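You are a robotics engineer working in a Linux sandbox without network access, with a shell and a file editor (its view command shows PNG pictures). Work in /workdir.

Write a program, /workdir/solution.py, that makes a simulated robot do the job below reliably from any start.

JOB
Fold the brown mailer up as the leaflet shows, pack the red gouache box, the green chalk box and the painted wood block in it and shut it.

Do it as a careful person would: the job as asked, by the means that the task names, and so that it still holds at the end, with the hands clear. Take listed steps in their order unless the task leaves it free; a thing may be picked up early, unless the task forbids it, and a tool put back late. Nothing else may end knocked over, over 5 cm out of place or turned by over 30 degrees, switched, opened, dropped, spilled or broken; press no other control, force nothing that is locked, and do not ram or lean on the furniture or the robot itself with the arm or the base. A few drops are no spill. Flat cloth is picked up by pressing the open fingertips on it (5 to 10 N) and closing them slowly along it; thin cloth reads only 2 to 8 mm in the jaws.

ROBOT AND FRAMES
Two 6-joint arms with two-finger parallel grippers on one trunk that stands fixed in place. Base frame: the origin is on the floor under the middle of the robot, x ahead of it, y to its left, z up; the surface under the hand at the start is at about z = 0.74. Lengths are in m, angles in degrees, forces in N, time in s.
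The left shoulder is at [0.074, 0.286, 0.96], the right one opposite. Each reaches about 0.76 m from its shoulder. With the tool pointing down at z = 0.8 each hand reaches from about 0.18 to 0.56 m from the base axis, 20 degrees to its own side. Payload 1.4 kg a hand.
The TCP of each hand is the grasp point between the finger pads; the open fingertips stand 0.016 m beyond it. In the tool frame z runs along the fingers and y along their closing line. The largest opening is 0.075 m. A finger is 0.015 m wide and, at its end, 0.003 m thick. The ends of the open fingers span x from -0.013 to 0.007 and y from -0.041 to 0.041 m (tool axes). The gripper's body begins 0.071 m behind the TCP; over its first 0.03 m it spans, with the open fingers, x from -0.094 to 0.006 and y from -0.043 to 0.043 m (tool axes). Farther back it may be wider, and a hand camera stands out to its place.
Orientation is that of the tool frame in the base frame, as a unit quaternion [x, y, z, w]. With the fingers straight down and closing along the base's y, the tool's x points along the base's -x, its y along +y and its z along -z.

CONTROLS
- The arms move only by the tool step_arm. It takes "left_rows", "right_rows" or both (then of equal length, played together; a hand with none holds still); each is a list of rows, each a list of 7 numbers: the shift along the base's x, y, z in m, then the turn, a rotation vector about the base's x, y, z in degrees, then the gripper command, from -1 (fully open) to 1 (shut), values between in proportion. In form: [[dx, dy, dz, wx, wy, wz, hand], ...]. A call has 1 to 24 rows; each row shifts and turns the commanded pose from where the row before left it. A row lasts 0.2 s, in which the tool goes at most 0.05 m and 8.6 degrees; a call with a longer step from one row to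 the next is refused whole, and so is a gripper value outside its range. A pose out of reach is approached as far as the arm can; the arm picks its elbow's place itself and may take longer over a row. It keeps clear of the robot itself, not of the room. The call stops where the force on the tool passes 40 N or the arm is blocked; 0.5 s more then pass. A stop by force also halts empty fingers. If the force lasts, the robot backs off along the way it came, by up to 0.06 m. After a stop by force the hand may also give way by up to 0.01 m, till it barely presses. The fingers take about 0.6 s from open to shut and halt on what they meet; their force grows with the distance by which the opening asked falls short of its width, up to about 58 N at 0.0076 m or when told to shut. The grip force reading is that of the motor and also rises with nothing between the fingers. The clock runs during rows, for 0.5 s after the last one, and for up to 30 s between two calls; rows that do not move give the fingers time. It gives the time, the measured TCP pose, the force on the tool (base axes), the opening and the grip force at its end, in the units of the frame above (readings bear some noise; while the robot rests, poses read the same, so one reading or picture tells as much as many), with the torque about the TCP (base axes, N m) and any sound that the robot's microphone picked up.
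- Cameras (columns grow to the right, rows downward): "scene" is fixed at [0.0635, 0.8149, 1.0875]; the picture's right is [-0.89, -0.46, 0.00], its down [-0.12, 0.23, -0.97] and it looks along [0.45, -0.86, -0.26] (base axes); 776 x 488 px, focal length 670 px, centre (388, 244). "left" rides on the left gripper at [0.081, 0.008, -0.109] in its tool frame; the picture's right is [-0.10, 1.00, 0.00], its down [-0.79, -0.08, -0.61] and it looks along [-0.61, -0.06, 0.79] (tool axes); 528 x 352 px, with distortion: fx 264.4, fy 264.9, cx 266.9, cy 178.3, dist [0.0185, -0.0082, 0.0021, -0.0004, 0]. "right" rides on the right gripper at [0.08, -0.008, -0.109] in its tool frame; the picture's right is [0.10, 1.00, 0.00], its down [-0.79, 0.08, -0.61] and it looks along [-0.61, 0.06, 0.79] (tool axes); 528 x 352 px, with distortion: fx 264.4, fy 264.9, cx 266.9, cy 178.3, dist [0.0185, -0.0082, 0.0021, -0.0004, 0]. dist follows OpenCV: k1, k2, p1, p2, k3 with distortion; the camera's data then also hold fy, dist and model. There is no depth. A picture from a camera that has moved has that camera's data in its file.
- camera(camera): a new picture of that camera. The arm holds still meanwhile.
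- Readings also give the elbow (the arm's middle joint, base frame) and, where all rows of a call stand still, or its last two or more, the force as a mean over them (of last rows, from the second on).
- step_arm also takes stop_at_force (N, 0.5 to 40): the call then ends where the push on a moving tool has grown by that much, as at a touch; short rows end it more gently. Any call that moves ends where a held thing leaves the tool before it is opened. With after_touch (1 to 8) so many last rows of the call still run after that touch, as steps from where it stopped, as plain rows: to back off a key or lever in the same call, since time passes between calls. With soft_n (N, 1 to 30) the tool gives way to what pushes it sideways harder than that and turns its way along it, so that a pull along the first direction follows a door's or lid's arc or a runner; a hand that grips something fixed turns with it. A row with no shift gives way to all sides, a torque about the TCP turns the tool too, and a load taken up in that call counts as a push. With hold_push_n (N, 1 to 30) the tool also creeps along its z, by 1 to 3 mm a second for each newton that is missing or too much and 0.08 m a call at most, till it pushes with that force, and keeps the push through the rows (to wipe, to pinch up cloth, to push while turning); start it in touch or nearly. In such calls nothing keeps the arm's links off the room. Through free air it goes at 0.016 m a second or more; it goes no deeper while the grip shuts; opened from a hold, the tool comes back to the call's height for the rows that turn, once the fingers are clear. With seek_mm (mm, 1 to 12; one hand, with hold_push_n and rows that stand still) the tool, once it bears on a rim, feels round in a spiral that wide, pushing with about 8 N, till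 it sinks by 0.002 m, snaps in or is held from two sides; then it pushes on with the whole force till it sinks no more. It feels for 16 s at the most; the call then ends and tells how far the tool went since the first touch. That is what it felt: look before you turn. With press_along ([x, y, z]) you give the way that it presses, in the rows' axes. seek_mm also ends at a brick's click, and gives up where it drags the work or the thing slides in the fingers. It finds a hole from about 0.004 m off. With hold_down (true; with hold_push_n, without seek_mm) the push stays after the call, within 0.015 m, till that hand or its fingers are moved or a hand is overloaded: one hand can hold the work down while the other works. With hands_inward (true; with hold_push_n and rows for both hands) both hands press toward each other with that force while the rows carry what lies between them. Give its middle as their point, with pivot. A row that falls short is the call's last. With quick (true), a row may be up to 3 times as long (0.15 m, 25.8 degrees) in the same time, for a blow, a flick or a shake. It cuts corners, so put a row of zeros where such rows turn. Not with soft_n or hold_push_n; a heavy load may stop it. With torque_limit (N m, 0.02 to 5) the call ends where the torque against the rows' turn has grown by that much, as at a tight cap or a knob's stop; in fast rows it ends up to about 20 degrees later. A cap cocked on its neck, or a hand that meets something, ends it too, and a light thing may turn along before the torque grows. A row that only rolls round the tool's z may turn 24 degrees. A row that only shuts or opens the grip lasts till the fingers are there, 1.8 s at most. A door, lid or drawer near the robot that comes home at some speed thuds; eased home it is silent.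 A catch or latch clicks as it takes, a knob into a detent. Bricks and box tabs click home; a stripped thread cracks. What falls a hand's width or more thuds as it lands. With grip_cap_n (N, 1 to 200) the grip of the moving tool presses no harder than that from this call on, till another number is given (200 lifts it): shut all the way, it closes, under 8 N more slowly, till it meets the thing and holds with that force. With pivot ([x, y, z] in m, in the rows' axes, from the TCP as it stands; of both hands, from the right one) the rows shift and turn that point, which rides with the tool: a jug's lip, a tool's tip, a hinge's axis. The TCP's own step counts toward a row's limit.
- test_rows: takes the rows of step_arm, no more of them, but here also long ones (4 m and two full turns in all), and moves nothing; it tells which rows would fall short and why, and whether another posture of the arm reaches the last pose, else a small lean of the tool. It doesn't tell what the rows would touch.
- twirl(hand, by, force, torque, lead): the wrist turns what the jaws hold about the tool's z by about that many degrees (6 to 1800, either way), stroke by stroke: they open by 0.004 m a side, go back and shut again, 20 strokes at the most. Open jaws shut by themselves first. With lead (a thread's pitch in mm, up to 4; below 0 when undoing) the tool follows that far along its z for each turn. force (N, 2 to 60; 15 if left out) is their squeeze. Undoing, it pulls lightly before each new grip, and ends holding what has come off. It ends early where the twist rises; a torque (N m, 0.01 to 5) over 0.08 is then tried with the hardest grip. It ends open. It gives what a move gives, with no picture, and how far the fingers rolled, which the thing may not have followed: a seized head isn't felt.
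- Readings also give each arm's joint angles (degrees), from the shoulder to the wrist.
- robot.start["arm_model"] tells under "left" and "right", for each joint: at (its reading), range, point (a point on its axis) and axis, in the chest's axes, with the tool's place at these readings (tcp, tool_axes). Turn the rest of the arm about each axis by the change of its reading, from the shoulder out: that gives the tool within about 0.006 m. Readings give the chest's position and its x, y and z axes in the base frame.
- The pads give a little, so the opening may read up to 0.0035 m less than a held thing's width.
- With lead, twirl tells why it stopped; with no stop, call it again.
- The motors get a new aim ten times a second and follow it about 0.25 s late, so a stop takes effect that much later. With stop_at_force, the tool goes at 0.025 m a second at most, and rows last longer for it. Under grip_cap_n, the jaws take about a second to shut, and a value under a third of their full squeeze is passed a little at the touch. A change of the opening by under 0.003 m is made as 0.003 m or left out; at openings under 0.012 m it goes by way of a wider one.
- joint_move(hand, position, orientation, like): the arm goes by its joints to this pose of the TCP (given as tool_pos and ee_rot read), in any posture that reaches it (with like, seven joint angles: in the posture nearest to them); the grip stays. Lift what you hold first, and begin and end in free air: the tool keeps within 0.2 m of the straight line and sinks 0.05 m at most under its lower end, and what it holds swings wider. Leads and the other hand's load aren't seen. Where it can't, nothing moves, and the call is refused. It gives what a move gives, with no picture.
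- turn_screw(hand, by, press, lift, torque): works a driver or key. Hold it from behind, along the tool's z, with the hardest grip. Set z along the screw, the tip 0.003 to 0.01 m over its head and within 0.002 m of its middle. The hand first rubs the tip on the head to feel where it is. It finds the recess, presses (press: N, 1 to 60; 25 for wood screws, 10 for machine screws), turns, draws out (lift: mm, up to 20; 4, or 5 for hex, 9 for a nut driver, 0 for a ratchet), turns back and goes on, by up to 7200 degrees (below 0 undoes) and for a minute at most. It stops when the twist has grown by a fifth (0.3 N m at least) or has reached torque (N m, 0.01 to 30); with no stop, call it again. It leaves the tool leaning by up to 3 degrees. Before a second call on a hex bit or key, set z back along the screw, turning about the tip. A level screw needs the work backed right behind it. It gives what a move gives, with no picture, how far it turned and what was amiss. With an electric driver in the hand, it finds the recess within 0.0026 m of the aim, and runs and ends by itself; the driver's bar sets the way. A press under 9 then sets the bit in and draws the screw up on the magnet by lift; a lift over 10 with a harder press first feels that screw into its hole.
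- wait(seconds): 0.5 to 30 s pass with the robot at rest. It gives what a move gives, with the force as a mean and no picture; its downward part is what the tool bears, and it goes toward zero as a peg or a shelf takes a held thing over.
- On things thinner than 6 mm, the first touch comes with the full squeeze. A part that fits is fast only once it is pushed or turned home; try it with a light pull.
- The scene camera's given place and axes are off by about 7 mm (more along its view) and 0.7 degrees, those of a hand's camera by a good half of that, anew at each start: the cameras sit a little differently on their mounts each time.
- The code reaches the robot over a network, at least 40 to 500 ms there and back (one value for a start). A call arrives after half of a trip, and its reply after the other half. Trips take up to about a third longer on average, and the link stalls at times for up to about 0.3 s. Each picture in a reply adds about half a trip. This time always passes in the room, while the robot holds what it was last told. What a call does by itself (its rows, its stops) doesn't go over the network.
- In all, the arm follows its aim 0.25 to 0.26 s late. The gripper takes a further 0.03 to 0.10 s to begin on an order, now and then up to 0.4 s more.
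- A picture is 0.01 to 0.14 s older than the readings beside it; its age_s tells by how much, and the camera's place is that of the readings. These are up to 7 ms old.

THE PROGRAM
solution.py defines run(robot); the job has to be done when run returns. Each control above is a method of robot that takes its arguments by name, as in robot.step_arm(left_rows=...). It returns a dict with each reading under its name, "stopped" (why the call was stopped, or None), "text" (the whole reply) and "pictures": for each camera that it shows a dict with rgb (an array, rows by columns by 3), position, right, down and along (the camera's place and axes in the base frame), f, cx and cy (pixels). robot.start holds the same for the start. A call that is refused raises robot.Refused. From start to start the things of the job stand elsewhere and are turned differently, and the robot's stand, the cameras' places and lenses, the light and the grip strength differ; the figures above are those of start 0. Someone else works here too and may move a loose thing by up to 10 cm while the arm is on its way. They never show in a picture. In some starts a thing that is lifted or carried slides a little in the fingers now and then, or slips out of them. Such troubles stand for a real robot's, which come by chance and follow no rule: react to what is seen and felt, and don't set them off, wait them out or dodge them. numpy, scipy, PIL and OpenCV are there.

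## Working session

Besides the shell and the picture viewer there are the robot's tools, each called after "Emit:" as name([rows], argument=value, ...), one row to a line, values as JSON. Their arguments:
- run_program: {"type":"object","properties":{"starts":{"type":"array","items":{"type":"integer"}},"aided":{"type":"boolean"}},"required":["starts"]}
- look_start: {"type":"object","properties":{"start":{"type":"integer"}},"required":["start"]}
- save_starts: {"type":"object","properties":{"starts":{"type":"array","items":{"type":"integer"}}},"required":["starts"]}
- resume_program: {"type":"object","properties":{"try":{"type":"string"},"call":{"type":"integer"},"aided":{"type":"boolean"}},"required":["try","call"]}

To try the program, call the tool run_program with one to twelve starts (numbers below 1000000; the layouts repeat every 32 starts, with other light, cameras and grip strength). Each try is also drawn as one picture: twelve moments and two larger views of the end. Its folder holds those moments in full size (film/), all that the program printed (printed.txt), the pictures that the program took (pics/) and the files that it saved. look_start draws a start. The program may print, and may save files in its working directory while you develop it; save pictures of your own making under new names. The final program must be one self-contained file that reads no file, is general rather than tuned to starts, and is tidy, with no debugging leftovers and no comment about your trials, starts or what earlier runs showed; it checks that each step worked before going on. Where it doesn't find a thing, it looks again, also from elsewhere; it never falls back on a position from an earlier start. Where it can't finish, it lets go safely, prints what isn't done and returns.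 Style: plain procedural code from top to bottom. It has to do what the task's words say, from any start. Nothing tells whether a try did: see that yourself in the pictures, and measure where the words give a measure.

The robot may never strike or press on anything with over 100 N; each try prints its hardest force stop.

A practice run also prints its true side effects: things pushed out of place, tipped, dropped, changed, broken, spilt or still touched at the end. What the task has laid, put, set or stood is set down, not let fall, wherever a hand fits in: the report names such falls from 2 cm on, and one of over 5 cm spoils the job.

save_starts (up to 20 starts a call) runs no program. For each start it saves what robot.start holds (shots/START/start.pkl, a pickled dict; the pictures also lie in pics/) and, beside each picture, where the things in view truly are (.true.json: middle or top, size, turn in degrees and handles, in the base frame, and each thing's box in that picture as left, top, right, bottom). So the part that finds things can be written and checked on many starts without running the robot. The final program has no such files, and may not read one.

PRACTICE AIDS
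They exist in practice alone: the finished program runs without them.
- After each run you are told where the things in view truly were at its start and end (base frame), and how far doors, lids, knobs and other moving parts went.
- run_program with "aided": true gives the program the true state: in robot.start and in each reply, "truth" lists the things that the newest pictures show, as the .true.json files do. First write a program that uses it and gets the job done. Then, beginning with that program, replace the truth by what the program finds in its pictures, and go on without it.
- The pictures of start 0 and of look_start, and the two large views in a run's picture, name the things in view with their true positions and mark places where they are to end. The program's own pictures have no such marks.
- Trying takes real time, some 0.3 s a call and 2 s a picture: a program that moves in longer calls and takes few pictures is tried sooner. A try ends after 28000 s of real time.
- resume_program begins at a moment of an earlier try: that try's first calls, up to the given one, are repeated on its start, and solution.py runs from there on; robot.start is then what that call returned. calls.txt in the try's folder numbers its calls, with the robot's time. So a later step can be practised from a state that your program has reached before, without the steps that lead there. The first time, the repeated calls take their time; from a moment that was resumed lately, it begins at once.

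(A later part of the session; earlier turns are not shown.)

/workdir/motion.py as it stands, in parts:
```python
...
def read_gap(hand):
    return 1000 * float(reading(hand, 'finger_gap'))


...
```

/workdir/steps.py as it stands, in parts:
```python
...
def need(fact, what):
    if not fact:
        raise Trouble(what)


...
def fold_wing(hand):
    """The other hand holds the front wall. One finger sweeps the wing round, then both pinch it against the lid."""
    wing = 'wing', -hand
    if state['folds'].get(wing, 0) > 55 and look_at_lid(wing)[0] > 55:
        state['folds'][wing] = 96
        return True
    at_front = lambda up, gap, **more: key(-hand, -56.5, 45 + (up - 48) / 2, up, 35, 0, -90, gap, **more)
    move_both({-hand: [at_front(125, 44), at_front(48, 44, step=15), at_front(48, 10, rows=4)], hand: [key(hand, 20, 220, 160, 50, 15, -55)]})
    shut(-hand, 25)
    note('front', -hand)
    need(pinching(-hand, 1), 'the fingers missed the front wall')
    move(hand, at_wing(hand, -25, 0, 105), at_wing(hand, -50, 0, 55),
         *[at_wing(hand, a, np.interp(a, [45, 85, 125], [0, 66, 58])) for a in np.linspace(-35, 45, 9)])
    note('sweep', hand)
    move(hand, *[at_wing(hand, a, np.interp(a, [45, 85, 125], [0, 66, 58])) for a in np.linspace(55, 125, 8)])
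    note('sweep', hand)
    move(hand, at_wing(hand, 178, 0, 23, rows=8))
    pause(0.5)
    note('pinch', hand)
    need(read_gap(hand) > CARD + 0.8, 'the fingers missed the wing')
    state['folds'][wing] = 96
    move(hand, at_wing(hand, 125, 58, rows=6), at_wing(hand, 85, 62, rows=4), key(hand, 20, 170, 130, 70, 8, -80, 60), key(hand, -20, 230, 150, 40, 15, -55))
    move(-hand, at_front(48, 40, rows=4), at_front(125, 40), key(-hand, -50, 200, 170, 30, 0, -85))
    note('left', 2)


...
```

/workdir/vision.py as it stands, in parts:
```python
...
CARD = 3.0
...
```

```bash
cd /workdir; cat vision.py
```

```text
import cv2
from scipy.ndimage import map_coordinates
from scipy.optimize import least_squares
from motion import *

CARD = 3.0
BACKLASH = np.array([0.15, 0.07, 0, 0.1, 0.1, 0.15])
FINGER = np.array([(6.5, 6.5, -9), (6.5, 3.0, 16), (6.5, 0.5, 16), (-5, 0.5, 16), (-19, 1.1, 4)])
# length, width, height, and the share of the top that shows the item's main colour
ITEMS = {'red gouache box': (78, 46, 17, 0.72), 'green chalk box': (72, 42, 16, 0.5), 'painted wood block': (66, 50, 16, 0.9)}
MAP_CORNER, MAP_CELL, MAP_SIZE = np.array([0.0, -700]), 3.0, (300, 500)


def mirrored(half):
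    return half + [(-u, v) for u, v in half[::-1]]


def mailer_panels():
    """name: parent, a point of the crease, its axis, outline. In the flat blank u runs along the front wall and v towards the lid."""
    panels = {'base': (None, (0, 0), (1, 0), mirrored([(90.7, -56.5), (90.7, 56.5)])),
              'front': ('base', (0, -56.5), (-1, 0), mirrored([(88.5, -125.2), (88.5, -56.5)])),
              'back': ('base', (0, 56.5), (1, 0), mirrored([(88.5, 56.5), (88.5, 125.7)])),
              'lid': ('back', (0, 125.7), (1, 0), mirrored([(81, 125.7), (81, 235.3)])),
              'tuck': ('lid', (0, 235.3), (1, 0), mirrored([(77, 235.3), (77, 277), (74.5, 288), (66, 296), (55, 299)]))}
    ear = [(87.4, 60), (141, 61), (141, 107), (118, 121), (87.4, 123)]
    for side in (1, -1):
        for name, parent, crease, outline in [
                ('front ear', 'front', 87.4, [(u, -v) for u, v in ear]), ('back ear', 'back', 87.4, ear),
                ('outer', 'base', 90.7, [(90.7, -57.7), (159.8, -57.7), (159.8, 57.7), (90.7, 57.7)]),
                ('top', ('outer', side), 159.8, [(159.8, -57.7), (166.7, -53.5), (166.7, 53.5), (159.8, 57.7)]),
                ('inner', ('top', side), 166.7, [(166.7, -53.5), (235, -50.6), (235, -40), (237.5, -38), (237.5, -20), (235, -18),
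                                                 (235, 18), (237.5, 20), (237.5, 38), (235, 40), (235, 50.6), (166.7, 53.5)]),
                ('wing', 'lid', 79.7, [(79.7, 128), (99.5, 132.7), (109, 138.3), (118.3, 146.2), (130.4, 159.3), (142, 175.5), (142, 208), (79.7, 230)])]:
            panels[name, side] = (parent, (side * crease, 0), (0, -side), [(side * u, v) for u, v in outline])
    return panels


def along_edges(corners, spacing, shortest=0):
    points, directions = [], []
    for a, b in zip(corners, corners[1:]):
        length = np.linalg.norm(b - a)
        if length > shortest:
            count = max(1, int(length / spacing))
            points += [a + (b - a) * (i + 0.5) / count for i in range(count)]
            directions += [(b - a) / length] * count
    return np.array(points), np.array(directions)


def panel_edges():
    """For points along all panel edges: the panel's number, the point, the edge's direction and the way out of the panel."""
    parts = []
    for i, corners in enumerate(CORNERS):
        points, directions = along_edges(np.vstack([corners, corners[:1]]), 5, shortest=10)
        outward = np.cross(directions, [0, 0, 1])
        outward *= np.sign(((points - corners.mean(0)) * outward).sum())
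        parts.append((np.full(len(points), i), points, directions, outward))
    return [np.concatenate(part) for part in zip(*parts)]


PANELS = mailer_panels()
CORNERS = [np.c_[outline, np.zeros(len(outline))] for *_, outline in PANELS.values()]
EDGES = panel_edges()


def panel_frames(pose, folds):
    """Rotations and shifts that take each panel from the flat blank to its place in the room."""
    frames = {None: (rot_z(pose[2]), np.array([pose[0], pose[1], TABLE + CARD / 2]))}
    for name, (parent, point, axis, _) in PANELS.items():
        rot, shift = frames[parent]
        folded = rot @ turn_matrix(np.multiply([*axis, 0], folds[name])) if folds.get(name) else rot
        frames[name] = folded, shift + (rot - folded) @ [*point, 0]
    return [np.array(part[1:]) for part in zip(*frames.values())]


def placed(frames, panel, points):
    return np.einsum('nij,nj->ni', frames[0][panel], points) + frames[1][panel]


def given_camera(shot):
    return 1000 * np.array(shot['position']), turn_matrix(turn_vector(np.array([shot['right'], shot['down'], shot['along']]).T))


def start_arm(hand):
    pos, rot = read_pose(hand)
    eye, axes = given_camera(state['reply']['pictures'][HANDS[hand]])
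    mount = rot.T @ (eye - pos), rot.T @ axes
    state[hand] = dict(offsets=np.zeros(6), shift=np.zeros(3), mount=mount, given_mount=mount)
    start_from_readings(hand)


def picture_from(hand, shot):
    arm = state[hand]
    eye, axes = given_camera(shot)
    rot = axes @ arm['given_mount'][1].T
    joints = inverse(hand, eye - rot @ arm['given_mount'][0], rot)[0] - BACKLASH * arm['heading']
    rgb = cv2.GaussianBlur(shot['rgb'].astype(np.float32), (0, 0), 0.7)
    warmth = (rgb[..., 0] - rgb[..., 1]) / (rgb.sum(2) + 20)
    blueness = (rgb[..., 2] - rgb[..., 1]) / (rgb.sum(2) + 20)
    if 'table_colour' not in arm:
        lit = rgb.mean(2) > 70
        green = lit & (warmth + blueness < np.percentile((warmth + blueness)[lit], 8) + 0.04)
        arm['table_colour'] = np.median(warmth[green]), np.median(blueness[green])
    return dict(hand=hand, joints=joints, gap=read_gap(hand), rgb=rgb,
                warmth=(warmth - arm['table_colour'][0]) / 0.105, blueness=(blueness - arm['table_colour'][1]) / 0.105,
                lens=(shot['f'], shot.get('fy', shot['f']), shot['cx'], shot['cy'], *shot.get('dist', [0] * 5)))


def take_picture(hand):
    return picture_from(hand, state['robot'].camera(camera=HANDS[hand])['pictures'][HANDS[hand]])


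def mounted(mount, change):
    return mount[0] + change[3:6], turn_matrix(change[:3]) @ mount[1]


def camera_of(picture, arm=None):
    arm = arm or state[picture['hand']]
    pos, rot = forward(picture['hand'], picture['joints'] + arm['offsets'])
    return pos + arm['shift'] + rot @ arm['mount'][0], rot @ arm['mount'][1], picture['lens']


def project(camera, points):
    pos, axes, (fx, fy, cx, cy, k1, k2, p1, p2, _) = camera
    local = (points - pos) @ axes
    depth = np.maximum(local[..., 2], 1)
    x, y = local[..., 0] / depth, local[..., 1] / depth
    r = np.minimum(x * x + y * y, 2.5)
    bend = 1 + k1 * r + k2 * r * r
    x, y = x * bend + 2 * p1 * x * y + p2 * (r + 2 * x * x), y * bend + p1 * (r + 2 * y * y) + 2 * p2 * x * y
    return np.stack([fx * x + cx, fy * y + cy], -1)


def sample(image, pixels):
    return map_coordinates(image, [pixels[..., 1], pixels[..., 0]], order=1, cval=np.nan)


def across(camera, points, directions, outward):
    """Pixels of points on edges, and there the picture's unit normals to the edges."""
    pixels = project(camera, points)
    normals = (project(camera, points + directions) - pixels)[:, ::-1] * [1, -1]
    normals /= np.linalg.norm(normals, axis=1, keepdims=True) + 1e-9
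    return pixels, normals * np.sign(((project(camera, points + outward) - pixels) * normals).sum(1, keepdims=True))


def profiles(image, pixels, normals, reach):
    return sample(image, pixels[:, None] + np.arange(-reach - 3, reach + 3.1, 0.5)[:, None] * normals[:, None])


def steepest(values, allowed, reach):
    """Place and height of the steepest allowed rise in each profile."""
    rise = np.nan_to_num(values[:, 8:-4] - values[:, 4:-8])
    best = (rise * allowed).argmax(1).clip(1, rise.shape[1] - 2)
    rows = np.arange(len(best))
    a, b, c = rise[rows, best - 1], rise[rows, best], rise[rows, best + 1]
    return (best + np.clip((c - a) / (2 * (2 * b - a - c) + 1e-9), -1, 1)) / 2 - reach, b * allowed[rows, best]


def misses(camera, points, pixels, normals):
    return ((project(camera, points) - pixels) * normals).sum(1)


def find_finger_edges(picture, mount, reach):
    parts = []
    for side in (1, -1):
        points, directions = along_edges((FINGER + [0, picture['gap'] / 2, 0]) * [1, side, 1], 2.5)
        parts.append((points, directions, (points - [0, side * (picture['gap'] / 2 + 3), -15]) / 20))
    points, directions, outward = [np.vstack(part) for part in zip(*parts)]
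    pixels, normals = across((*mount, picture['lens']), points, directions, outward)
    values = profiles(picture['rgb'].mean(2), pixels, normals, reach)
    shift, height = steepest(values, (values[:, :-12] < 85) & (values[:, 12:] > 1.6 * values[:, :-12]), reach)
    return points[height > 15], (pixels + shift[:, None] * normals)[height > 15], normals[height > 15]


def silhouette(camera, frames, shape):
    mask = np.zeros(shape, np.uint8)
    for corners, rot, shift in zip(CORNERS, *frames):
        slab = np.vstack([corners + [0, 0, CARD / 2], corners - [0, 0, CARD / 2]]) @ rot.T + shift
        cv2.fillConvexPoly(mask, cv2.convexHull(np.int32(8 * project(camera, slab).clip(-3000, 3000))), 1, shift=3)
    return mask


def find_outline(picture, camera, frames, reach):
    """Where the mailer's outline really stands out against the table: panel, point on it, pixel, normal."""
    panel, points, directions, outward = EDGES
    turned = (frames[0], 0 * frames[1])
    directions, outward = placed(turned, panel, directions), placed(turned, panel, outward)
    middle = placed(frames, panel, points)
    pixels, normals = across(camera, middle, directions, outward)
    face = np.sign(((project(camera, middle + frames[0][panel, :, 2]) - pixels) * normals).sum(1))
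    points = points + np.outer(face, [0, 0, CARD / 2])
    pixels = project(camera, placed(frames, panel, points))
    covered = silhouette(camera, frames, picture['warmth'].shape).astype(np.float32)
    clear = sample(covered, pixels + 2.5 * normals) + sample(covered, pixels + 5 * normals) < 0.1
    values = -profiles(picture['warmth'], pixels[clear], normals[clear], reach)
    shift, height = steepest(values, (values[:, :-12] < -0.65) & (values[:, 12:] > -0.35), reach)
    found = np.flatnonzero(clear)[height > 0.3]
    return panel[found], points[found], pixels[found] + shift[height > 0.3, None] * normals[found], normals[found]


def map_points(up=0):
    cells = np.moveaxis(np.indices(MAP_SIZE), 0, -1) * MAP_CELL + MAP_CORNER
    return np.dstack([cells, np.full(MAP_SIZE, TABLE + up)])


def map_mask(polygons):
    mask = np.zeros(MAP_SIZE, np.uint8)
    for corners in polygons:
        cv2.fillPoly(mask, [np.int32(8 * (corners[:, :2] - MAP_CORNER)[:, ::-1] / MAP_CELL)], 1, shift=3)
    return mask


def footprint(pose, folds={}):
    return map_mask([corners @ rot.T + shift for corners, rot, shift in zip(CORNERS, *panel_frames(pose, folds))])


def search_blank(picture):
    """Best match of the flat blank in one picture: score (1 is perfect) and pose."""
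    pixels = project(camera_of(picture), map_points())
    warmth, light = sample(picture['warmth'], pixels), sample(picture['rgb'].mean(2), pixels)
    seen = np.float32(1.0 * ((abs(warmth - 1) < 0.45) & (light > 55)) - ((warmth < 0.3) & (light > 55)))
    half, middle, best = 110, np.array(MAP_SIZE) // 2, (-1, None)
    seen = np.pad(seen, half)
    for yaw in range(-180, 180, 4):
        inside = footprint([*(MAP_CORNER + middle * MAP_CELL), yaw])[middle[0] - half:middle[0] + half + 1, middle[1] - half:middle[1] + half + 1]
        inner, rim = inside - cv2.erode(inside, np.ones((17, 17))), cv2.dilate(inside, np.ones((17, 17))) - inside
        template = np.float32(inner / inner.sum() + inside / inside.sum() - 2.0 * rim / rim.sum()) / 4
        _, score, _, (j, i) = cv2.minMaxLoc(cv2.matchTemplate(seen, template, cv2.TM_CCORR))
        if score > best[0]:
            best = score, np.array([*(MAP_CORNER + MAP_CELL * np.array([i, j])), yaw])
    return best


def calibrate(views, pose):
    """Fits both arms' joint offsets and places, their cameras' mounts and the blank's pose. views: a picture and a first guess of the pose in it."""
    def arms_of(x):
        return {hand: dict(offsets=own[:6], shift=own[12:], mount=mounted(state[hand]['given_mount'], own[6:12]))
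                for hand, own in zip(HANDS, np.split(x[3:], 2))}

    def residuals(x):
        frames, arms, parts = panel_frames(x[:3], {}), arms_of(x), [x[3:] / np.tile(np.repeat([3, 3.5, 0.3, 3.5, 8], 3), 2)]
        for picture, (panel, points, *found), fingers in zip(pictures, outlines, finger_edges):
            arm = arms[picture['hand']]
            parts.append(0.3 * misses(camera_of(picture, arm), placed(frames, panel, points), *found))
            parts.append(0.5 * misses((*arm['mount'], picture['lens']), *fingers))
        for picture in pictures[-2:]:
            arm = arms[picture['hand']]
            parts.append((forward(picture['hand'], picture['joints'] + arm['offsets'])[0] + arm['shift'] - forward(picture['hand'], picture['joints'])[0]) / 8)
        return np.concatenate(parts)

    x = np.r_[pose, np.zeros(30)]
    for reach, count in [(14, 2), (9, 2), (16, None), (9, None), (5, None), (3, None)]:
        pictures, arms = [picture for picture, _ in views[:count]], arms_of(x)
        outlines = [find_outline(picture, camera_of(picture, arms[picture['hand']]), panel_frames(guess if reach == 14 else x[:3], {}), reach)
                    for picture, guess in views[:count]]
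        finger_edges = [find_finger_edges(picture, arms[picture['hand']]['mount'], reach) for picture in pictures]
        x = least_squares(residuals, x, loss='soft_l1', f_scale=max(reach / 8, 0.6), ftol=1e-4, x_scale='jac').x
    for hand, arm in arms_of(x).items():
        state[hand].update(arm)
    frames = panel_frames(x[:3], {})
    return x, [misses(camera_of(picture), placed(frames, panel, points), *found) for picture, (panel, points, *found) in zip(pictures, outlines)]


def fit_mailer(pictures, pose, folds, loose={}, reaches=(16, 9, 5, 3), doubt=(15, 15, 5)):
    """Refines the pose and the loose creases (name: doubt in degrees). Also gives the number of outline points that agree."""
    first = np.r_[pose, [folds.get(name, 0) for name in loose]]
    cameras = [camera_of(picture) for picture in pictures]
    frames_of = lambda x: panel_frames(x[:3], {**folds, **dict(zip(loose, x[3:]))})

    def residuals(x):
        frames = frames_of(x)
        errors = [0.3 * misses(camera, placed(frames, panel, points), *found) for camera, (panel, points, *found) in zip(cameras, outlines)]
        return np.concatenate([(x - first) / np.r_[doubt, list(loose.values())], *errors])

    x = first
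    for reach in reaches:
        outlines = [find_outline(picture, camera, frames_of(x), reach) for picture, camera in zip(pictures, cameras)]
        fit = least_squares(residuals, x, loss='soft_l1', f_scale=max(reach / 16, 0.4), ftol=1e-4)
        x = fit.x
    return x[:3], {**folds, **dict(zip(loose, x[3:]))}, int((abs(fit.fun[len(x):]) < 0.75).sum())


def card_coloured(picture):
    return (abs(picture['warmth'] - 1.15) < 0.55) & (picture['blueness'] < -0.22) & (picture['rgb'].mean(2) > 30)


def bare_table(picture):
    return (abs(picture['warmth']) < 0.4) & (abs(picture['blueness']) < 0.3) & (picture['rgb'].mean(2) > 45)


def search_mailer(pictures, pose, folds, loose):
    """Coarse match of the mailer's silhouette, by its pose and the loose creases, starting from what is expected."""
    views = [(camera_of(picture), np.float32(card_coloured(picture)) - bare_table(picture)) for picture in pictures]
    expected = x = np.r_[[folds.get(name, 0) for name in loose], pose]

    def match(x):
        frames = panel_frames(x[-3:], {**folds, **dict(zip(loose, x))})
        return sum(seen[silhouette(camera, frames, seen.shape) > 0].sum() for camera, seen in views) - 3 * abs(x - expected).sum()

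    for step in (24, 12, 12, 6, 3):
        for i, way in enumerate(np.diag([1] * len(loose) + [1, 1, 0.3])):
            trials = x + np.outer(step * np.arange(-4, 5), way)
            x = max((trial for trial in trials if i >= len(loose) or -15 < trial[i] < 125), key=match, default=x)
    return x[-3:], {**folds, **dict(zip(loose, x))}


def table_seen(pictures):
    """Map of the places at which some picture shows the bare table."""
    seen = np.zeros(MAP_SIZE, bool)
    for picture in pictures:
        seen |= sample(np.float32(bare_table(picture)), project(camera_of(picture), map_points())) > 0.9
    return seen


def looks_like(item, picture):
    warmth, blueness, light = picture['warmth'], picture['blueness'], picture['rgb'].mean(2)
    if item == 'red gouache box':
        return (warmth > 2) & (blueness > -0.5) & (light > 25)
    if item == 'green chalk box':
        return (warmth < -0.6) & (blueness < 0.6) & (blueness > -0.8) & (light > 20)
    table = np.float32(bare_table(picture))
    table_light = cv2.GaussianBlur(light * table, (0, 0), 15) / (cv2.GaussianBlur(table, (0, 0), 15) + 0.01)
    return (blueness > 0.3) & (blueness < 1.6) & (warmth < 0.9) & (light > np.maximum(0.7 * table_light, 60))


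def search_item(item, picture, near, radius, floor=0):
    """Best match of an item's top around a place, if it lies this high above the table: score (1 is usual) and pose."""
    length, width, height, coloured = ITEMS[item]
    grid = lambda half: np.moveaxis(np.indices((2 * half + 1,) * 2) - half, 0, -1) * MAP_CELL
    cells = grid(int(radius / MAP_CELL) + 25) + near[:2]
    pixels = project(camera_of(picture), np.insert(cells, 2, TABLE + floor + height, axis=2))
    alike = np.nan_to_num(sample(np.float32(looks_like(item, picture)), pixels))
    foreign = alike + np.nan_to_num(sample(np.float32(~bare_table(picture)), pixels), nan=1) * (0 if floor else 0.5)
    best = -1, None
    for yaw in range(0, 180, 6):
        outside = (abs(grid(25) @ rot_z(yaw)[:2, :2]) - [length / 2, width / 2]).max(2)
        inside, rim = np.float32((outside < 0) * (1 + (outside > -9))), np.float32((outside > 3) & (outside < 27))
        scores = cv2.matchTemplate(alike, inside / inside.sum(), cv2.TM_CCORR) - cv2.matchTemplate(foreign, rim / rim.sum(), cv2.TM_CCORR)
        _, score, _, (j, i) = cv2.minMaxLoc(scores / coloured)
        if score > best[0]:
            best = score, np.r_[cells[i + 25, j + 25], yaw]
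    return best


def fit_item(item, picture, pose, floor=0):
    """Refines an item's pose on its outline. Also gives the share of the outline that agrees."""
    length, width, height, _ = ITEMS[item]
    corners = np.array([(1, 1, 0), (-1, 1, 0), (-1, -1, 0), (1, -1, 0), (1, 1, 0)]) * [length / 2, width / 2, 0]
    points, directions = along_edges(corners, 4)
    outward = np.cross(directions, [0, 0, 1])
    camera, colour = camera_of(picture), np.log(picture['rgb'] + 30)
    lying = lambda pose, points: points @ rot_z(pose[2]).T + [*pose[:2], TABLE + floor]
    points[:, 2] = height * (((camera[0] - lying(pose, points)) * (outward @ rot_z(pose[2]).T)).sum(1) < 0)
    for reach in (9, 5, 3):
        pixels, normals = across(camera, lying(pose, points), directions @ rot_z(pose[2]).T, outward @ rot_z(pose[2]).T)
        values = np.stack([profiles(colour[..., i], pixels, normals, reach) for i in range(3)], -1)
        values = values - values[:, -1:]
        values = -np.minimum(np.linalg.norm(values - 0.7 * values.mean(2, keepdims=True), axis=2), 0.4)
        shift, rise = steepest(values, values[:, 12:] > -0.08, reach)
        found = rise > 0.04
        target = (pixels + shift[:, None] * normals)[found], normals[found]
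        fit = least_squares(lambda x: np.r_[(x - pose) / 15, misses(camera, lying(x, points[found]), *target)], pose, loss='cauchy', f_scale=reach / 4)
        pose = fit.x
    return pose, (abs(fit.fun[3:]) < 2).sum() / len(points)
```

```bash
cd /workdir; cat devrun.py; cat solution.py; cat t13.py dry.py; cat last
```

```text
"""dev wrapper for the real simulator (and the stand-in)"""
import os,time,pickle,traceback,numpy as np
np.set_printoptions(precision=1,suppress=True,linewidth=200)
import steps
from steps import *
SH={'front wall':'F','back wall':'B','lid':'Lid','tuck flap':'T','left ':'l','right ':'r','front ear':'fe','back ear':'be','outer wall':'O','wall top':'t','inner wall':'I','lid wing':'W'}
def short(n):
    n=n[13:]
    for a,b in SH.items():
        if n==a or (a not in('lid',) and a in n): n=n.replace(a,b)
    return n
def truth(): return state['reply'].get('truth') or []
def true_of(name):
    for t in truth():
        if t['name']==name: return np.array([t['centre'][0]*1000,t['centre'][1]*1000,t['yaw']])
def box_truth(): return true_of('brown mailer')
def true_folds():
    o={}
    for t in truth():
        n=t['name'][13:]
        if 'now' in t and t['name'].startswith('brown mailer '):
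            s=1 if n.startswith('right') else -1 if n.startswith('left') else 0; n=n.split(' ',1)[1] if s else n
            n={'front wall':'front','back wall':'back','tuck flap':'tuck','outer wall':'outer','wall top':'top','inner wall':'inner','lid wing':'wing'}.get(n,n); o[(n,s) if s else n]=t['now']
    return o
LAST={}; SHOW=[0]; EXACT=[]
def note(tag,hand=None):
    o='%3d %3.0f %-6s'%(state['robot'].ncalls,state['reply']['time'],tag); Rb=rot_z(wrap(state['box'][2],90)) if 'box' in state else np.eye(3); I=lambda v:'('+','.join('%d'%round(x) for x in v)+')'
    for h in ([hand] if hand in(1,-1) else list(HANDS) if hand==2 else []):
        p,R=read_tip(h); a=state[h]['aim']; m=np.array([1,h,1])
        o+=' %s e%s w%.0f F%s g%.0f'%(HANDS[h][0],I((p-a['at'])@Rb*m),np.linalg.norm(turn_vector(R@a['rot'].T)),I(reading(h,'contact_force')@Rb*m),read_gap(h))
    for t in truth():
        if 'now' in t and abs(t['now']-LAST.get(t['name'],0))>1.5: o+=' %s=%d'%(short(t['name']),round(t['now'])); LAST[t['name']]=t['now']
    if EXACT and tag=='crest': T=true_folds(); o+=' |'+' '.join('%.1f'%T[n,-hand] if (n,-hand) in T else '-' for n in('outer','top','inner'))+'|'
    b=box_truth()
    if b is not None and 'box' in state:
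        d=b-state['box']; d[2]=wrap(d[2])
        if np.abs(d-LAST.get('box',0)).max()>1: o+=' box'+I(d); LAST['box']=d
    for t in truth():
        if t['name']=='brown mailer' and t.get('tilt'): o+=' tilt%d'%t['tilt']
    if state.get('margin',99)<6: o+=' margin%d'%state['margin']
    state['margin']=99; r=state['robot']
    o+=' '.join(getattr(r,'heard',[])); r.heard=[]
    if type(r).__name__=='Sim':
        if getattr(r,'clear',999)<45: o+=' CLEAR%d'%r.clear
        r.clear=999; t=r.touch; r.touch={}; g={}
        for (a,b),f in t.items():
            if f>.3 and (hand not in(1,-1) or a.startswith(HANDS[hand]) or 'finger' not in a or b not in('base',)):
                k=a[0]+a.split()[-1].replace('finger','f').split('.')[0]+'|'+(short(' '*13+b) if 'finger' not in b else b); g[k]=max(g.get(k,0),f)
        o+='  {'+' '.join('%s %.0f'%x for x in g.items() if x[1]>SHOW[0])+'}'
        o+=' <'+' '.join('%s|%s %.0f'%(short(' '*13+a),short(' '*13+b),f) for (a,b),f in getattr(r,'cards',{}).items() if f>max(1,SHOW[0]))+'>'; r.cards={(0,0):0}
    print(o,flush=True)
import motion
steps.note=motion.note=note
class Proxy:
    def __init__(s,r,n): s.r=r; s.ncalls=n; s.heard=[]; s.Refused=r.Refused; s.start=r.start
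    def call(s,name,**kw):
        assert time.time()-T0[0]<LIMIT[0],'out of real time'
        o=getattr(s.r,name)(**kw); s.ncalls+=1
        if name=='camera': SEEN.append(o.get('truth') or [])
        s.heard+=[' ['+l[:70]+']' for l in o['text'].split('\n') if any(w in l.lower() for w in('sound','hear','microphone','click','thud','snap'))]; return o
    def step_arm(s,**k): return s.call('step_arm',**k)
    def camera(s,**k): return s.call('camera',**k)
    def wait(s,**k): return s.call('wait',**k)
    def joint_move(s,**k): return s.call('joint_move',**k)
def begin(robot,resume=None):
    state.clear(); LAST.clear(); hooks()
    if resume:
        n,st=pickle.load(open('/workdir/runs/%s/%s.pkl'%resume,'rb')); state.update(st,robot=Proxy(robot,n))
        for h in HANDS: state[h]['aim'].setdefault('contact',np.zeros(3)); state[h]['command']=(*state[h]['command'][:2],state[h]['aim']['gap'])
        if 'truth' in robot.start: state['reply']['truth']=robot.start['truth']
    else:
        state.update(robot=robot if type(robot).__name__=='Sim' else Proxy(robot,0),reply=robot.start)
        for h in HANDS:
            if robot.start['pictures']: start_arm(h)
            else: state[h]=dict(offsets=np.zeros(6),shift=np.zeros(3)); start_from_readings(h)
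def keep(): return {k:(dict(v,pictures={}) if k=='reply' else v) for k,v in state.items() if k not in('robot','dev') and not callable(v)}
def mark(name):
    pickle.dump((state['robot'].ncalls,keep()),open(name+'.pkl','wb')); print('MARK',name,'call',state['robot'].ncalls,'real %.0f'%(time.time()-T0[0]))
T0=[0]; LIMIT=[7000]
def guarded(robot,f,resume=None):
    T0[0]=time.time(); begin(robot,resume)
    try: f()
    except Exception: print(traceback.format_exc()[-900:]); mark('failed')
    finally: print('\n'*3000)
def snap(hand=None):
    return state['robot'].camera(camera=HANDS.get(hand,'scene'))
# stand-in
def local(s,exact=True):
    begin(s)
    if exact:
        for h in HANDS: state[h]['offsets']=s.off[HANDS[h]].copy(); start_from_readings(h)
        state['box']=box_truth()
def save(name):
    s=state['robot']; pickle.dump((s.snapshot(),s.vis,keep()),open('/workdir/states/'+name,'wb'))
def load(name):
    from sim import Sim
    snap,vis,st=pickle.load(open('/workdir/states/'+name,'rb')); s=Sim.__new__(Sim); s.__dict__.update(snap); s.vis=vis; s.film=[]; s.hook=None; s.filmdt=None
    state.clear(); state.update(st,robot=s); hooks(); return s
FAR=[(.33,-.45,0),(.5,-.45,0),(.45,.52,0)]
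def look(loose,name=None,**kw):
    pics=look_at_box(loose,**kw); T=true_folds(); note('look')
    print('      agree',state['agree'],' '.join('%s %.0f/%s'%(k if isinstance(k,str) else k[0]+'%+d'%k[1],state['folds'][k],'%.0f'%T[k] if k in T else '?') for k in loose))
    if name: pickle.dump((pics,T,box_truth(),{k:v for k,v in state.items() if k not in('robot','dev')}),open(name+'.pics','wb'))
def known():
    state['folds'].update(true_folds())
def preset(folds,box=(.4,0,-90),**kw):
    """stand-in with creases already set: name -> (largest angle, angle now)"""
    from sim import Sim
    import mujoco
    s=Sim(15,mailer=box,items=kw.pop('items',FAR),render=kw.pop('render',False),**kw)
    for h in HANDS: pass
    local(s); move_both({h:[key(h,-40,230,150,20,20)] for h in HANDS})
    for n,(mx,now) in folds.items():
        for c in [c for c in s.cr if c==n or c.split(' ',1)[-1]==n]:
            i=s.cr.index(c); s.amax[i]=np.radians(mx); s.d.qpos[s.ca[i]]=np.radians(now); s.rest[i]=max(np.radians(now*.84),.57*np.radians(mx)-.15); s.anchor[i]=np.radians(now)+.02
    mujoco.mj_forward(s.m,s.d); pause(.5); state['box']=box_truth(); state['folds']=true_folds(); note('preset'); return s
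WALLS={'front wall':(160,89),'back wall':(162,90),'tuck flap':(70,10)}
EARS=dict(WALLS,**{'front ear':(160,85),'back ear':(145,82)})
def full(tag='full',cams=(None,1,-1)):
    T={}
    for c in cams:
        for t in snap(c).get('truth') or []: T[t['name']]=t
    state['reply']['truth']=list(T.values()); LAST.clear(); note(tag)
TRAY=dict(WALLS,**{'front wall':(142,90),'back wall':(142,90),'front ear':(160,90),'back ear':(145,90),'outer wall':(92,90),'wall top':(90,90),'inner wall':(125,90)})
STACK=[(.405,0,0,.0032),(.405,0,0,.0204),(.405,0,0,.0366)]

SEEN=[]; OVERRIDE=[True]; SCENE=[]
def merge(n):
    T={t['name']:t for t in truth()}
    for L in SEEN[-n:]: T.update({t['name']:t for t in L})
    if T: state['reply']['truth']=list(T.values())
def nm(k): return k if isinstance(k,str) else k[0]+'%+d'%k[1]
def dump(tag,*data):
    if type(state['robot']).__name__!='Sim': pickle.dump((*data,{k:v for k,v in keep().items() if k not in('table','work area','reply')}),open('%s%03d.pics'%(tag,state['robot'].ncalls),'wb'))
def half(p): return dict(p,rgb=cv2.imencode('.jpg',np.uint8(p['rgb'].round()),[1,98,cv2.IMWRITE_JPEG_SAMPLING_FACTOR,cv2.IMWRITE_JPEG_SAMPLING_FACTOR_444])[1],warmth=0,blueness=0)
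def whole_pic(p):
    rgb=np.float32(cv2.imdecode(p['rgb'],1)); c=state[p['hand']]['table_colour']; S=rgb.sum(2)+20
    return dict(p,rgb=rgb,warmth=((rgb[...,0]-rgb[...,1])/S-c[0])/.105,blueness=((rgb[...,2]-rgb[...,1])/S-c[1])/.105)
def looked(pics,loose,pose,folds,agree,n):
    merge(len(pics)); T=true_folds(); B=box_truth(); dump('look',list(map(half,pics)),loose,T,B); bad=''
    txt=' '.join('%s %.0f/%s'%(nm(k),folds[k],'%.0f'%T[k] if k in T else '?') for k in loose)
    if B is not None:
        d=pose-B; d[2]=wrap(d[2]); txt+=' err%s'%d
        if np.hypot(*d[:2])>18 or abs(d[2])>5: bad=' WRONG POSE'; pose=B.copy() if OVERRIDE else pose
    for k in loose:
        if k in T and abs(T[k]-folds[k])>15: bad+=' WRONG '+nm(k); folds[k]=T[k] if OVERRIDE else folds[k]
    if SCENE and type(state['robot']).__name__!='Sim': snap(); merge(1)
    state['box']=pose; note('look'); print('         agree %d/%d'%(agree,n),txt,bad,flush=True); return pose,folds
def item_err(item,pose):
    t=true_of(item)
    if t is None: return '?'
    d=pose-t; d[2]=wrap(d[2],180); return str(d)
def hovered(item,score,pic): merge(1); dump('item',half(pic),item,true_of(item)); print('         %s score %.2f at %s err %s grip %s'%(item[:5],score,state['items'][item],item_err(item,state['items'][item]),np.array(grip_for(state['items'][item]))))
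def packed(item,score,pose,pic):
    merge(1); dump('in',half(pic),item,true_of(item)); t=true_of(item); B=box_truth()
    print('         %s score %.2f err %s'%(item[:5],score,item_err(item,pose)),'' if t is None or B is None else 'from box %s'%np.r_[(t-B)[:2],wrap(t[2]-B[2]-90,180)],[(round(x['centre'][2]*1000-740),x.get('tilt',0)) for x in truth() if x['name']==item])
def surveyed():
    merge(4); print('         edge',state['edge'],'far',state['far'],'lid hand',state['lid_hand'],'box',state['box'],*['%s %.2f %s'%(i[:3],s,item_err(i,p)) for i,(s,p) in state['found'].items()])
    m=np.dstack([state['table']*120,state['table']*120+state['work area']*100,state['work area']*100]).astype('u1')
    for p in state['items'].values(): m[distance_to(p)<25]=255
    cv2.imwrite('map.png',m[::-1,::-1])
def hooks(): state.update(looked=looked,hovered=hovered,packed=packed,surveyed=surveyed)
def whole(first=None,last=None,tries=4):
    if not first: survey(); mark('survey'); clear_work_area(); mark('cleared')
    J=jobs(); names=[j[0] for j in J]
    for name,what,*job in J[names.index(first) if first else 0:names.index(last)+1 if last else None]:
        print('==',name); EXACT[:]=[1]*name.startswith('side'); SCENE[:]=[1]*(name[:4] in('tuck','wing','shut')); persist(what,*job,tries=tries); mark(name)
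    if not last: withdraw(); full('end')
def which(robot,cands):
    """the (run, mark) whose reply is the one that this resumed run starts with"""
    for c in cands:
        n,st=pickle.load(open('/workdir/runs/%s/%s.pkl'%c[:2],'rb'))
        if np.allclose(st['reply']['left_tool_pos'],robot.start['left_tool_pos'],atol=6e-4) and abs(st['reply']['time']-robot.start['time'])<1: return c
    raise SystemExit('no mark fits')
def resumed(robot,cands,tries=1):
    c=which(robot,cands); print('began',time.strftime('%X'),c); guarded(robot,lambda:whole(*c[2:],tries=tries),c[:2])
import sys,os; sys.path.insert(0,'/workdir')
from devrun import *
def go(): state['adrift']=True; whole('pai',tries=1)
def run(robot): guarded(robot,go,('058_start0','gre'))
from devrun import *
import sys
s=load(sys.argv[1]); s.cards={(0,0):0}; SHOW[0]=4
try: whole(*sys.argv[2:4],tries=1)
except Trouble as e: print(e)
"""run solution.py on the stand-in through the same wrapper"""
import sys,os,runpy; sys.path.insert(0,'/workdir')
from sim import Sim
n=int(sys.argv[1]); d='/tmp/dry%d'%n
os.makedirs(d,exist_ok=True); os.chdir(d)
import devrun
s=Sim(n,err=1,seed=n); s.cards={(0,0):0}; devrun.SHOW[0]=4
mark=devrun.mark
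def both(name): mark(name); devrun.save('d%d_%s'%(n,name))
devrun.mark=both
runpy.run_path('/workdir/solution.py')['run'](s)
#!/bin/bash
d=$(ls -d /workdir/runs/* | sort | tail -1); echo $d; grep -v '^\s*$' $d/printed.txt | cut -c1-${1:-260}
```

```bash
cd /workdir; python3 - <<'E'
s=open('steps.py').read()
s=s.replace("    need(read_gap(hand) > CARD + 0.8, 'the fingers missed the wing')\n","")
open('steps.py','w').write(s)
E
ls states | tr '\n' ' '; timeout 500 python3 t13.py d23_gre pai 2>&1 | cut -c1-220 | tail -60
```

```text
avg.npy back be box cal2.pkl cal9.pkl d15_back d15_box d15_cleared d15_ears+1 d15_ears-1 d15_edge d15_failed d15_front d15_gre d15_pai d15_red d15_side+1 d15_side-1 d15_survey d15_turn d23_back d23_box d23_cleared d23_ears+1 d23_ears-1 d23_edge d23_failed d23_flaps d23_front d23_gre d23_pai d23_red d23_shut d23_side+1 d23_side-1 d23_survey d23_turn d4_cleared d4_failed d4_survey d9_back d9_box d9_cleared d9_ears+1 d9_ears-1 d9_edge d9_front d9_gre d9_pai d9_red d9_side+1 d9_side-1 d9_survey d9_turn ears ears79 ears86 front in in74 in78 in80 lifted lifted74 lifted78 lifted80 pinched s15a s15b s21a sides tuck turned walls wings == pai
299 641 look   F=86 B=86 T=5 rbe=90 rfe=90 rO=90 rt=90 rI=90 rW=2 lbe=90 lfe=90 lO=90 lt=90 lI=90  {} <>
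         agree 393/1  err[-0.1282  0.0379 -0.851 ] 
303 652 hover  l e(1,0,0) w1 F(0,0,0) g75  {} <>
         paint score 1.00 at [289.6401 488.9344 120.3755] err [ 2.6401 -2.0656 -0.6245] grip [  1.     120.3755  33.    ]
304 657 grasp  l e(-1,-1,-1) w1 F(0,0,0) g50  {lf-1|painted wood block 12 lf1|painted wood block 12} <>
307 667 carry  l e(6,1,1) w1 F(0,0,0) g50  {lf1|painted wood block 12 lf-1|painted wood block 12} <>
308 670 down   l e(2,4,1) w1 F(0,0,1) g50  {lf1|painted wood block 12 lf-1|painted wood block 12} <>
311 676 inbox  l e(2,1,1) w1 F(0,0,0) g75  {lf1|painted wood block 12 lf-1|painted wood block 12} <>
         paint score 1.09 err [-3.0481  4.8053 -1.4   ] from box [5.8967 7.2469 0.3   ] [(44, 0)]
MARK pai call 312 real 1798522258
== tuck
318 684 look    {} <>
         agree 810/1 tuck -11/5 err[-0.1568 -0.6148 -0.4754]  WRONG tuck
320 692 clamp  r e(-2,-3,-3) w1 F(0,0,0) g3 B=90 rW=0 box(0,3,-2)  {rf-1|rW 5 rf-1|Lid 10 rf1|Lid 21 rf1|rW 4} <>
322 699 swept  l e(3,0,8) w1 F(0,2,2) g0 T=120  {rf1|Lid 6 rf-1|Lid 6 rf-1|rW 4} <>
325 706 free   l e(3,4,2) w1 F(0,0,0) g0 T=71  {rf1|Lid 6 rf-1|Lid 5} <>
331 711 look   box(-2,1,0)  {} <>
         agree 1116/1 tuck 68/71 err[ 1.6981 -0.7945  0.033 ] 
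MARK tuck call 331 real 1798522280
== wing+1
333 718 front  r e(-3,0,-3) w1 F(-1,1,2) g3 F=90 B=89 box(-3,2,1)  {rf1|F 9 rf-1|F 9} <>
334 722 sweep  l e(2,4,-4) w1 F(1,2,0) g0 B=92 Lid=4 lW=32 box(-2,2,0)  {rf1|F 8 rf-1|F 8} <>
335 724 sweep  l e(1,3,-3) w1 F(0,1,0) g58 Lid=2 lW=125  {rf1|F 8 rf-1|F 8} <>
337 726 pinch  l e(5,4,2) w1 F(0,6,0) g4 B=89 lW=180  {lf-1|lW 8 rf1|F 11 rf-1|F 12 lf1|Lid 29 lf1|lW 19 lf-1|Lid 51} <>
339 734 left   l e(-1,-1,-1) w1 F(0,0,0) g0 r e(3,2,2) w1 F(0,0,0) g15 B=86 lW=106 box(-1,1,0)  {lf1|Lid 28 lf1|lW 18 lf-1|Lid 51 lf-1|lW 7 rf1|F 10 rf-1|F 9} <>
345 738 look   box(-2,0,0)  {} <>
         agree 849/1 wing-1 68/106 err[ 2.3489 -0.2751 -0.4683]  WRONG wing-1
MARK wing+1 call 345 real 1798522299
== wing-1
347 744 front  l e(-1,0,-2) w1 F(0,0,0) g3  {lf1|F 8 lf-1|F 8} <>
348 748 sweep  r e(4,3,-1) w1 F(1,1,0) g0 B=92 rW=32  {lf1|F 7 lf-1|F 8} <>
349 750 sweep  r e(1,2,-2) w0 F(0,2,0) g58 rW=129  {lf1|F 7 lf-1|F 9} <>
351 753 pinch  r e(1,2,0) w0 F(0,8,0) g4 Lid=0 rW=180  {lf1|F 13 lf-1|F 19 rf1|rW 7 rf-1|Lid 27 rf-1|rW 17 rf1|Lid 52} <>
353 761 left   l e(2,1,2) w1 F(0,0,0) g15 r e(2,-1,2) w1 F(0,0,0) g0 F=88 B=86 rW=106 box(-1,1,0)  {lf1|F 13 lf-1|F 23 rf1|Lid 52 rf1|rW 6 rf-1|Lid 27 rf-1|rW 17} <>
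359 765 look    {} <>
         agree 739/1 wing+1 65/106 err[ 1.6327 -0.3297 -0.4035]  WRONG wing+1
MARK wing-1 call 359 real 1798522318
== shut
365 770 look    {} <>
         agree 1210/1 lid -7/0 tuck 74/70 err[ 0.5763 -0.7529 -0.3042] 
367 776 V      r e(-8,0,-2) w3 F(-1,1,2) g42 B=89 Lid=18 T=113  {rf1|T 9 rf-1|Lid 6} <>
368 778 L46    r e(-9,-1,-6) w3 F(0,0,0) g40 B=92 Lid=51 box(2,1,1)  {rf1|T 9 rf-1|Lid 7} <>
369 781 L66    r e(-7,-1,-8) w3 F(-1,0,0) g39 Lid=68 margin1  {rf1|T 8 rf-1|Lid 6} <>
370 784 open   r e(6,-1,5) w2 F(0,1,1) g75 F=85 T=102 box(5,2,0) margin5  {rf1|T 8 rf-1|Lid 7} <>
371 786 down   r e(1,1,-4) w1 F(-1,2,7) g75 Lid=90 T=90  {rf-1|Lid 8} <>
373 798 free   r e(4,1,3) w1 F(0,0,0) g0  {rf-1|Lid 8} <>
379 803 look   box(-1,0,0)  {} <>
         agree 960/1 lid 80/89 tuck 85/90 err[ 0.9396 -0.2478  0.0669] 
MARK shut call 379 real 1798522343
388 813 end    F=85 B=91 Lid=89 T=90 rbe=90 rfe=90 rO=90 rt=90 rI=90 rW=106 lbe=90 lfe=90 lO=90 lt=90 lI=90 lW=106  {} <>
```

Emit:
resume_program(try="058_start0", call=303, aided=true)

```text
start 0: the program ran to its end; ended at 954 s after 112 calls; force stops 0; side effects: order box on the floor; picture: runs/060_start0/film.png
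truly, at the start (base frame, m): brown mailer middle [0.508, -0.066, 0.741], turned 19.0 degrees; red gouache box middle [0.404, -0.341, 0.748], turned 2.0 degrees; brown mailer inside top [0.507, -0.062, 0.743], turned 19.0 degrees; green chalk box middle [0.543, -0.325, 0.748], turned -10.0 degrees; painted wood block middle [0.441, 0.316, 0.748], turned -42.0 degrees; brown mailer left inner wall middle [0.319, -0.132, 0.741], turned to 0.0 degrees (shut 90.0, open 0.0); brown mailer left wall top middle [0.354, -0.12, 0.741], turned to 0.0 degrees (shut 90.0, open 0.0); brown mailer left lid wing middle [0.349, 0.07, 0.741], turned to 0.0 degrees (shut 90.0, open 0.0); brown mailer left outer wall middle [0.389, -0.107, 0.741], turned to -0.0 degrees (shut 90.0, open 0.0); brown mailer left front ear middle [0.431, -0.188, 0.741], turned to -0.0 degrees (shut 90.0, open 0.0); brown mailer left back ear middle [0.372, -0.018, 0.741], turned to 0.0 degrees (shut 90.0, open 0.0); brown mailer lid middle [0.448, 0.104, 0.741], turned to -0.0 degrees (shut 90.0, open 0.0); brown mailer tuck flap middle [0.42, 0.185, 0.741], turned to -0.0 degrees (shut 90.0, open 0.0); brown mailer back wall middle [0.478, 0.02, 0.741], turned to -0.0 degrees (shut 90.0, open 0.0); brown mailer front wall middle [0.538, -0.152, 0.741], turned to 0.0 degrees (shut 90.0, open 0.0); brown mailer right lid wing middle [0.548, 0.139, 0.741], turned to 0.0 degrees (shut 90.0, open 0.0)
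truly, at the end (base frame, m): brown mailer middle [0.358, -0.135, 0.001], turned -38.0 degrees; red gouache box middle [0.366, -0.125, 0.011], turned 113.0 degrees; green chalk box middle [0.323, -0.086, 0.021], turned 52.0 degrees; painted wood block middle [0.404, -0.145, 0.028], turned 113.0 degrees
truly, parts that move: brown mailer left inner wall turns from 90 (shut) to 0 (open) degrees: 0 at the start, 0 to 86.1 on the way, 86.1 at the end; brown mailer left wall top turns from 90 (shut) to 0 (open) degrees: 0 at the start, 0 to 93.6 on the way, 93.3 at the end; brown mailer left lid wing turns from 90 (shut) to 0 (open) degrees: 0 at the start, 0 to 172 on the way, 97.6 at the end; brown mailer left outer wall turns from 90 (shut) to 0 (open) degrees: -0 at the start, -0 to 89.6 on the way, 89.6 at the end; brown mailer left front ear turns from 90 (shut) to 0 (open) degrees: -0 at the start, -0 to 89.5 on the way, 89.5 at the end; brown mailer left back ear turns from 90 (shut) to 0 (open) degrees: 0 at the start, 0 to 89.5 on the way, 89.5 at the end; brown mailer lid turns from 90 (shut) to 0 (open) degrees: -0 at the start, -0.6 to 27.6 on the way, 8.5 at the end; brown mailer tuck flap turns from 90 (shut) to 0 (open) degrees: -0 at the start, -0 to 83.2 on the way, 44.9 at the end
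```

```bash
cd /workdir; ./last 250; ls runs/060_start0/pics | tail -50 | tr '\n' ' '
```

```text
/workdir/runs/060_start0
== pai
307 732 regain l e(-3,2,-9) w1 F(0,0,0) g0 lt=94 rt=92 lfe=90 rfe=90 lO=90 rO=90 lI=86 rI=88 rbe=90 box(2,-5,0)
308 733 regain r e(0,4,0) w3 F(-1,1,-1) g0
308 733 look   lbe=90 box(3,-5,-1)
         agree 412/1  err[-3.2  4.8  0.5] 
311 740 hover  l e(-4,-3,-3) w1 F(2,0,-1) g75
         paint score 0.93 at [403.3 370.1   1. ] err [-10.7   2.1  -0. ] grip [ 1.  1. 33.]
312 746 grasp  l e(-2,0,-2) w1 F(0,1,4) g50 T=7
314 752 carry  l e(2,-1,-4) w0 F(-1,2,0) g50 F=89 B=90
315 755 down   l e(-1,0,2) w1 F(-1,0,4) g50
318 761 inbox  l e(0,1,-3) w1 F(-1,-1,-1) g74
         paint score 1.06 err [ 1.8  3.8 -1. ] from box [ 1.  1. -1.] [(44, 0)]
MARK pai call 319 real 219
== tuck
326 771 look   box(5,-5,0)
         agree 962/1 tuck 5/7 err[-5.3  4.6  0.4] 
328 781 clamp  r e(-2,-1,-5) w1 F(0,2,4) g2 box(3,-3,-2)
330 788 swept  l e(8,-6,28) w6 F(-1,4,7) g0 rW=2 T=83
333 797 free   l e(-1,1,1) w0 F(-4,-2,0) g0 T=46
340 802 look   box(7,-5,0)
         agree 959/1 tuck 50/46 err[-6.7  4.8  0.2] 
MARK tuck call 340 real 520
== wing+1
342 810 front  r e(0,1,-2) w0 F(0,1,4) g3 box(5,-5,-1)
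343 815 sweep  l e(7,5,-1) w2 F(3,2,-1) g0 lW=21 B=91 Lid=5 tilt1 margin5
344 817 sweep  l e(-2,2,-3) w1 F(-1,2,2) g58 lW=116 Lid=0
345 820 STOP stopped in row 7 (left hand): the held thing left the tool; the comman lW=168
347 823 pinch  l e(4,3,-3) w1 F(-3,5,2) g5 lW=172
349 831 left   l e(-1,0,-2) w1 F(0,1,-2) g0 r e(4,2,-3) w1 F(0,0,-2) g0 lW=98
356 837 regain l e(0,0,-2) w0 F(2,0,1) g75
357 838 regain r e(0,0,-4) w1 F(2,0,1) g75
358 838 look   box(6,-5,0)
         agree 1003/1 wing-1 108/98 err[-5.5  4.7  0. ] 
MARK wing+1 call 358 real 853
== wing-1
360 847 front  l e(-1,1,-2) w1 F(1,2,6) g3
361 851 sweep  r e(10,7,-4) w3 F(4,3,-1) g0 rW=20 F=91 Lid=5 box(4,-5,0) tilt1
362 853 sweep  r e(2,4,-3) w1 F(-3,3,1) g58 rW=124 Lid=1
364 857 pinch  r e(5,4,-3) w2 F(-3,6,2) g6 rW=172 Lid=0
366 865 left   l e(0,2,-4) w0 F(-1,-1,-1) g12 r e(-3,1,-2) w1 F(0,0,-1) g0 rW=95
373 870 look   box(5,-4,0)
         agree 1015/1 wing+1 110/95 err[-5.2  4.2 -0. ] 
MARK wing-1 call 373 real 1223
== shut
380 877 look  
         agree 1022/1 lid 1/-0 tuck 47/45 err[-4.9  4.3 -0.1] 
382 886 V      r e(6,4,-8) w2 F(3,-1,2) g37 Lid=22 box(-3,-5,-3)
383 888 L46    r e(2,2,0) w1 F(1,1,2) g34 box(-45,6,-22)
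384 891 L66    r e(6,2,8) w1 F(1,1,4) g34 Lid=16 box(-58,21,-30) margin-1
385 894 L46    r e(-5,2,-6) w1 F(0,1,2) g27 Lid=11
386 897 L66    r e(1,2,4) w3 F(1,1,3) g27 Lid=13 box(-59,24,-31) margin-3
387 900 L46    r e(-3,2,-5) w1 F(0,0,2) g22 Lid=11 margin1
388 903 L66    r e(0,2,3) w6 F(1,0,0) g22 margin-4
Trying again: the tuck did not pass the front wall
401 923 look   box(4,-3,-2) margin-5
         agree 628/1 lid 14/11 tuck 44/44 err[-4.3  3.4  1.8] 
403 931 V      r e(5,5,-8) w3 F(3,-3,1) g39 Lid=23 box(2,-2,-3) tilt7
404 934 L46    r e(1,3,-2) w1 F(1,0,2) g33 Lid=9 rW=119 box(-54,27,-7) tilt30
405 937 L66    r e(1,-1,1) w4 F(1,0,2) g33 rW=133 box(-61,27,12) tilt38 margin-2
406 940 STOP stops so far: 2, the hardest at 41 N box(-123,-64,-19) tilt49 margin-1 [heard: thud]
Trying again: a move was cut short: stops so far: 2, the hardest at 41 N
410 946 STOP stopped in row 4 (right hand): the arm was blocked (arm near the robot box(37,-177,82) margin-4 [heard: thud, thud, thud]
411 947 STOP stops so far: 3, the hardest at 41 N
a move was cut short: stops so far: 3, the hardest at 41 N
414 953 regain l e(0,-1,0) w0 F(-1,0,0) g75
415 954 regain r e(-2,2,-2) w1 F(-3,1,-1) g75
Traceback (most recent call last):
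  File "/workdir/devrun.py", line 82, in guarded
    try: f()
         ~^^
  File "solution.py", line 3, in go
    def go(): state['adrift']=True; whole('pai',tries=1)
                                    ~~~~~^^^^^^^^^^^^^^^
  File "/workdir/devrun.py", line 167, in whole
    print('==',name); EXACT[:]=[1]*name.startswith('side'); SCENE[:]=[1]*(name[:4] in('tuck','wing','shut')); persist(what,*job,tries=tries); mark(name)
                                                                                                              ~~~~~~~^^^^^^^^^^^^^^^^^^^^^^^
  File "/workdir/steps.py", line 73, in persist
    raise Trouble(what)
motion.Trouble: shutting the lid
MARK failed call 415 real 1779
386_left.json 386_left.png 387_right.json 387_right.png 389_left.json 389_left.png 390_right.json 390_right.png 391_scene.json 391_scene.png 402_left.json 402_left.png 403_right.json 403_right.png 405_left.json 405_left.png 406_right.json 406_right.png 409_scene.json 409_scene.png 419_left.json 419_left.png 420_right.json 420_right.png 422_left.json 422_left.png 423_right.json 423_right.png 424_scene.json 424_scene.png 426_left.json 426_left.png 427_right.json 427_right.png 429_left.json 429_left.png 430_right.json 430_right.png 431_scene.json 431_scene.png 447_left.json 447_left.png 448_right.json 448_right.png 450_left.json 450_left.png 451_right.json 451_right.png 452_scene.json 452_scene.png 
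```

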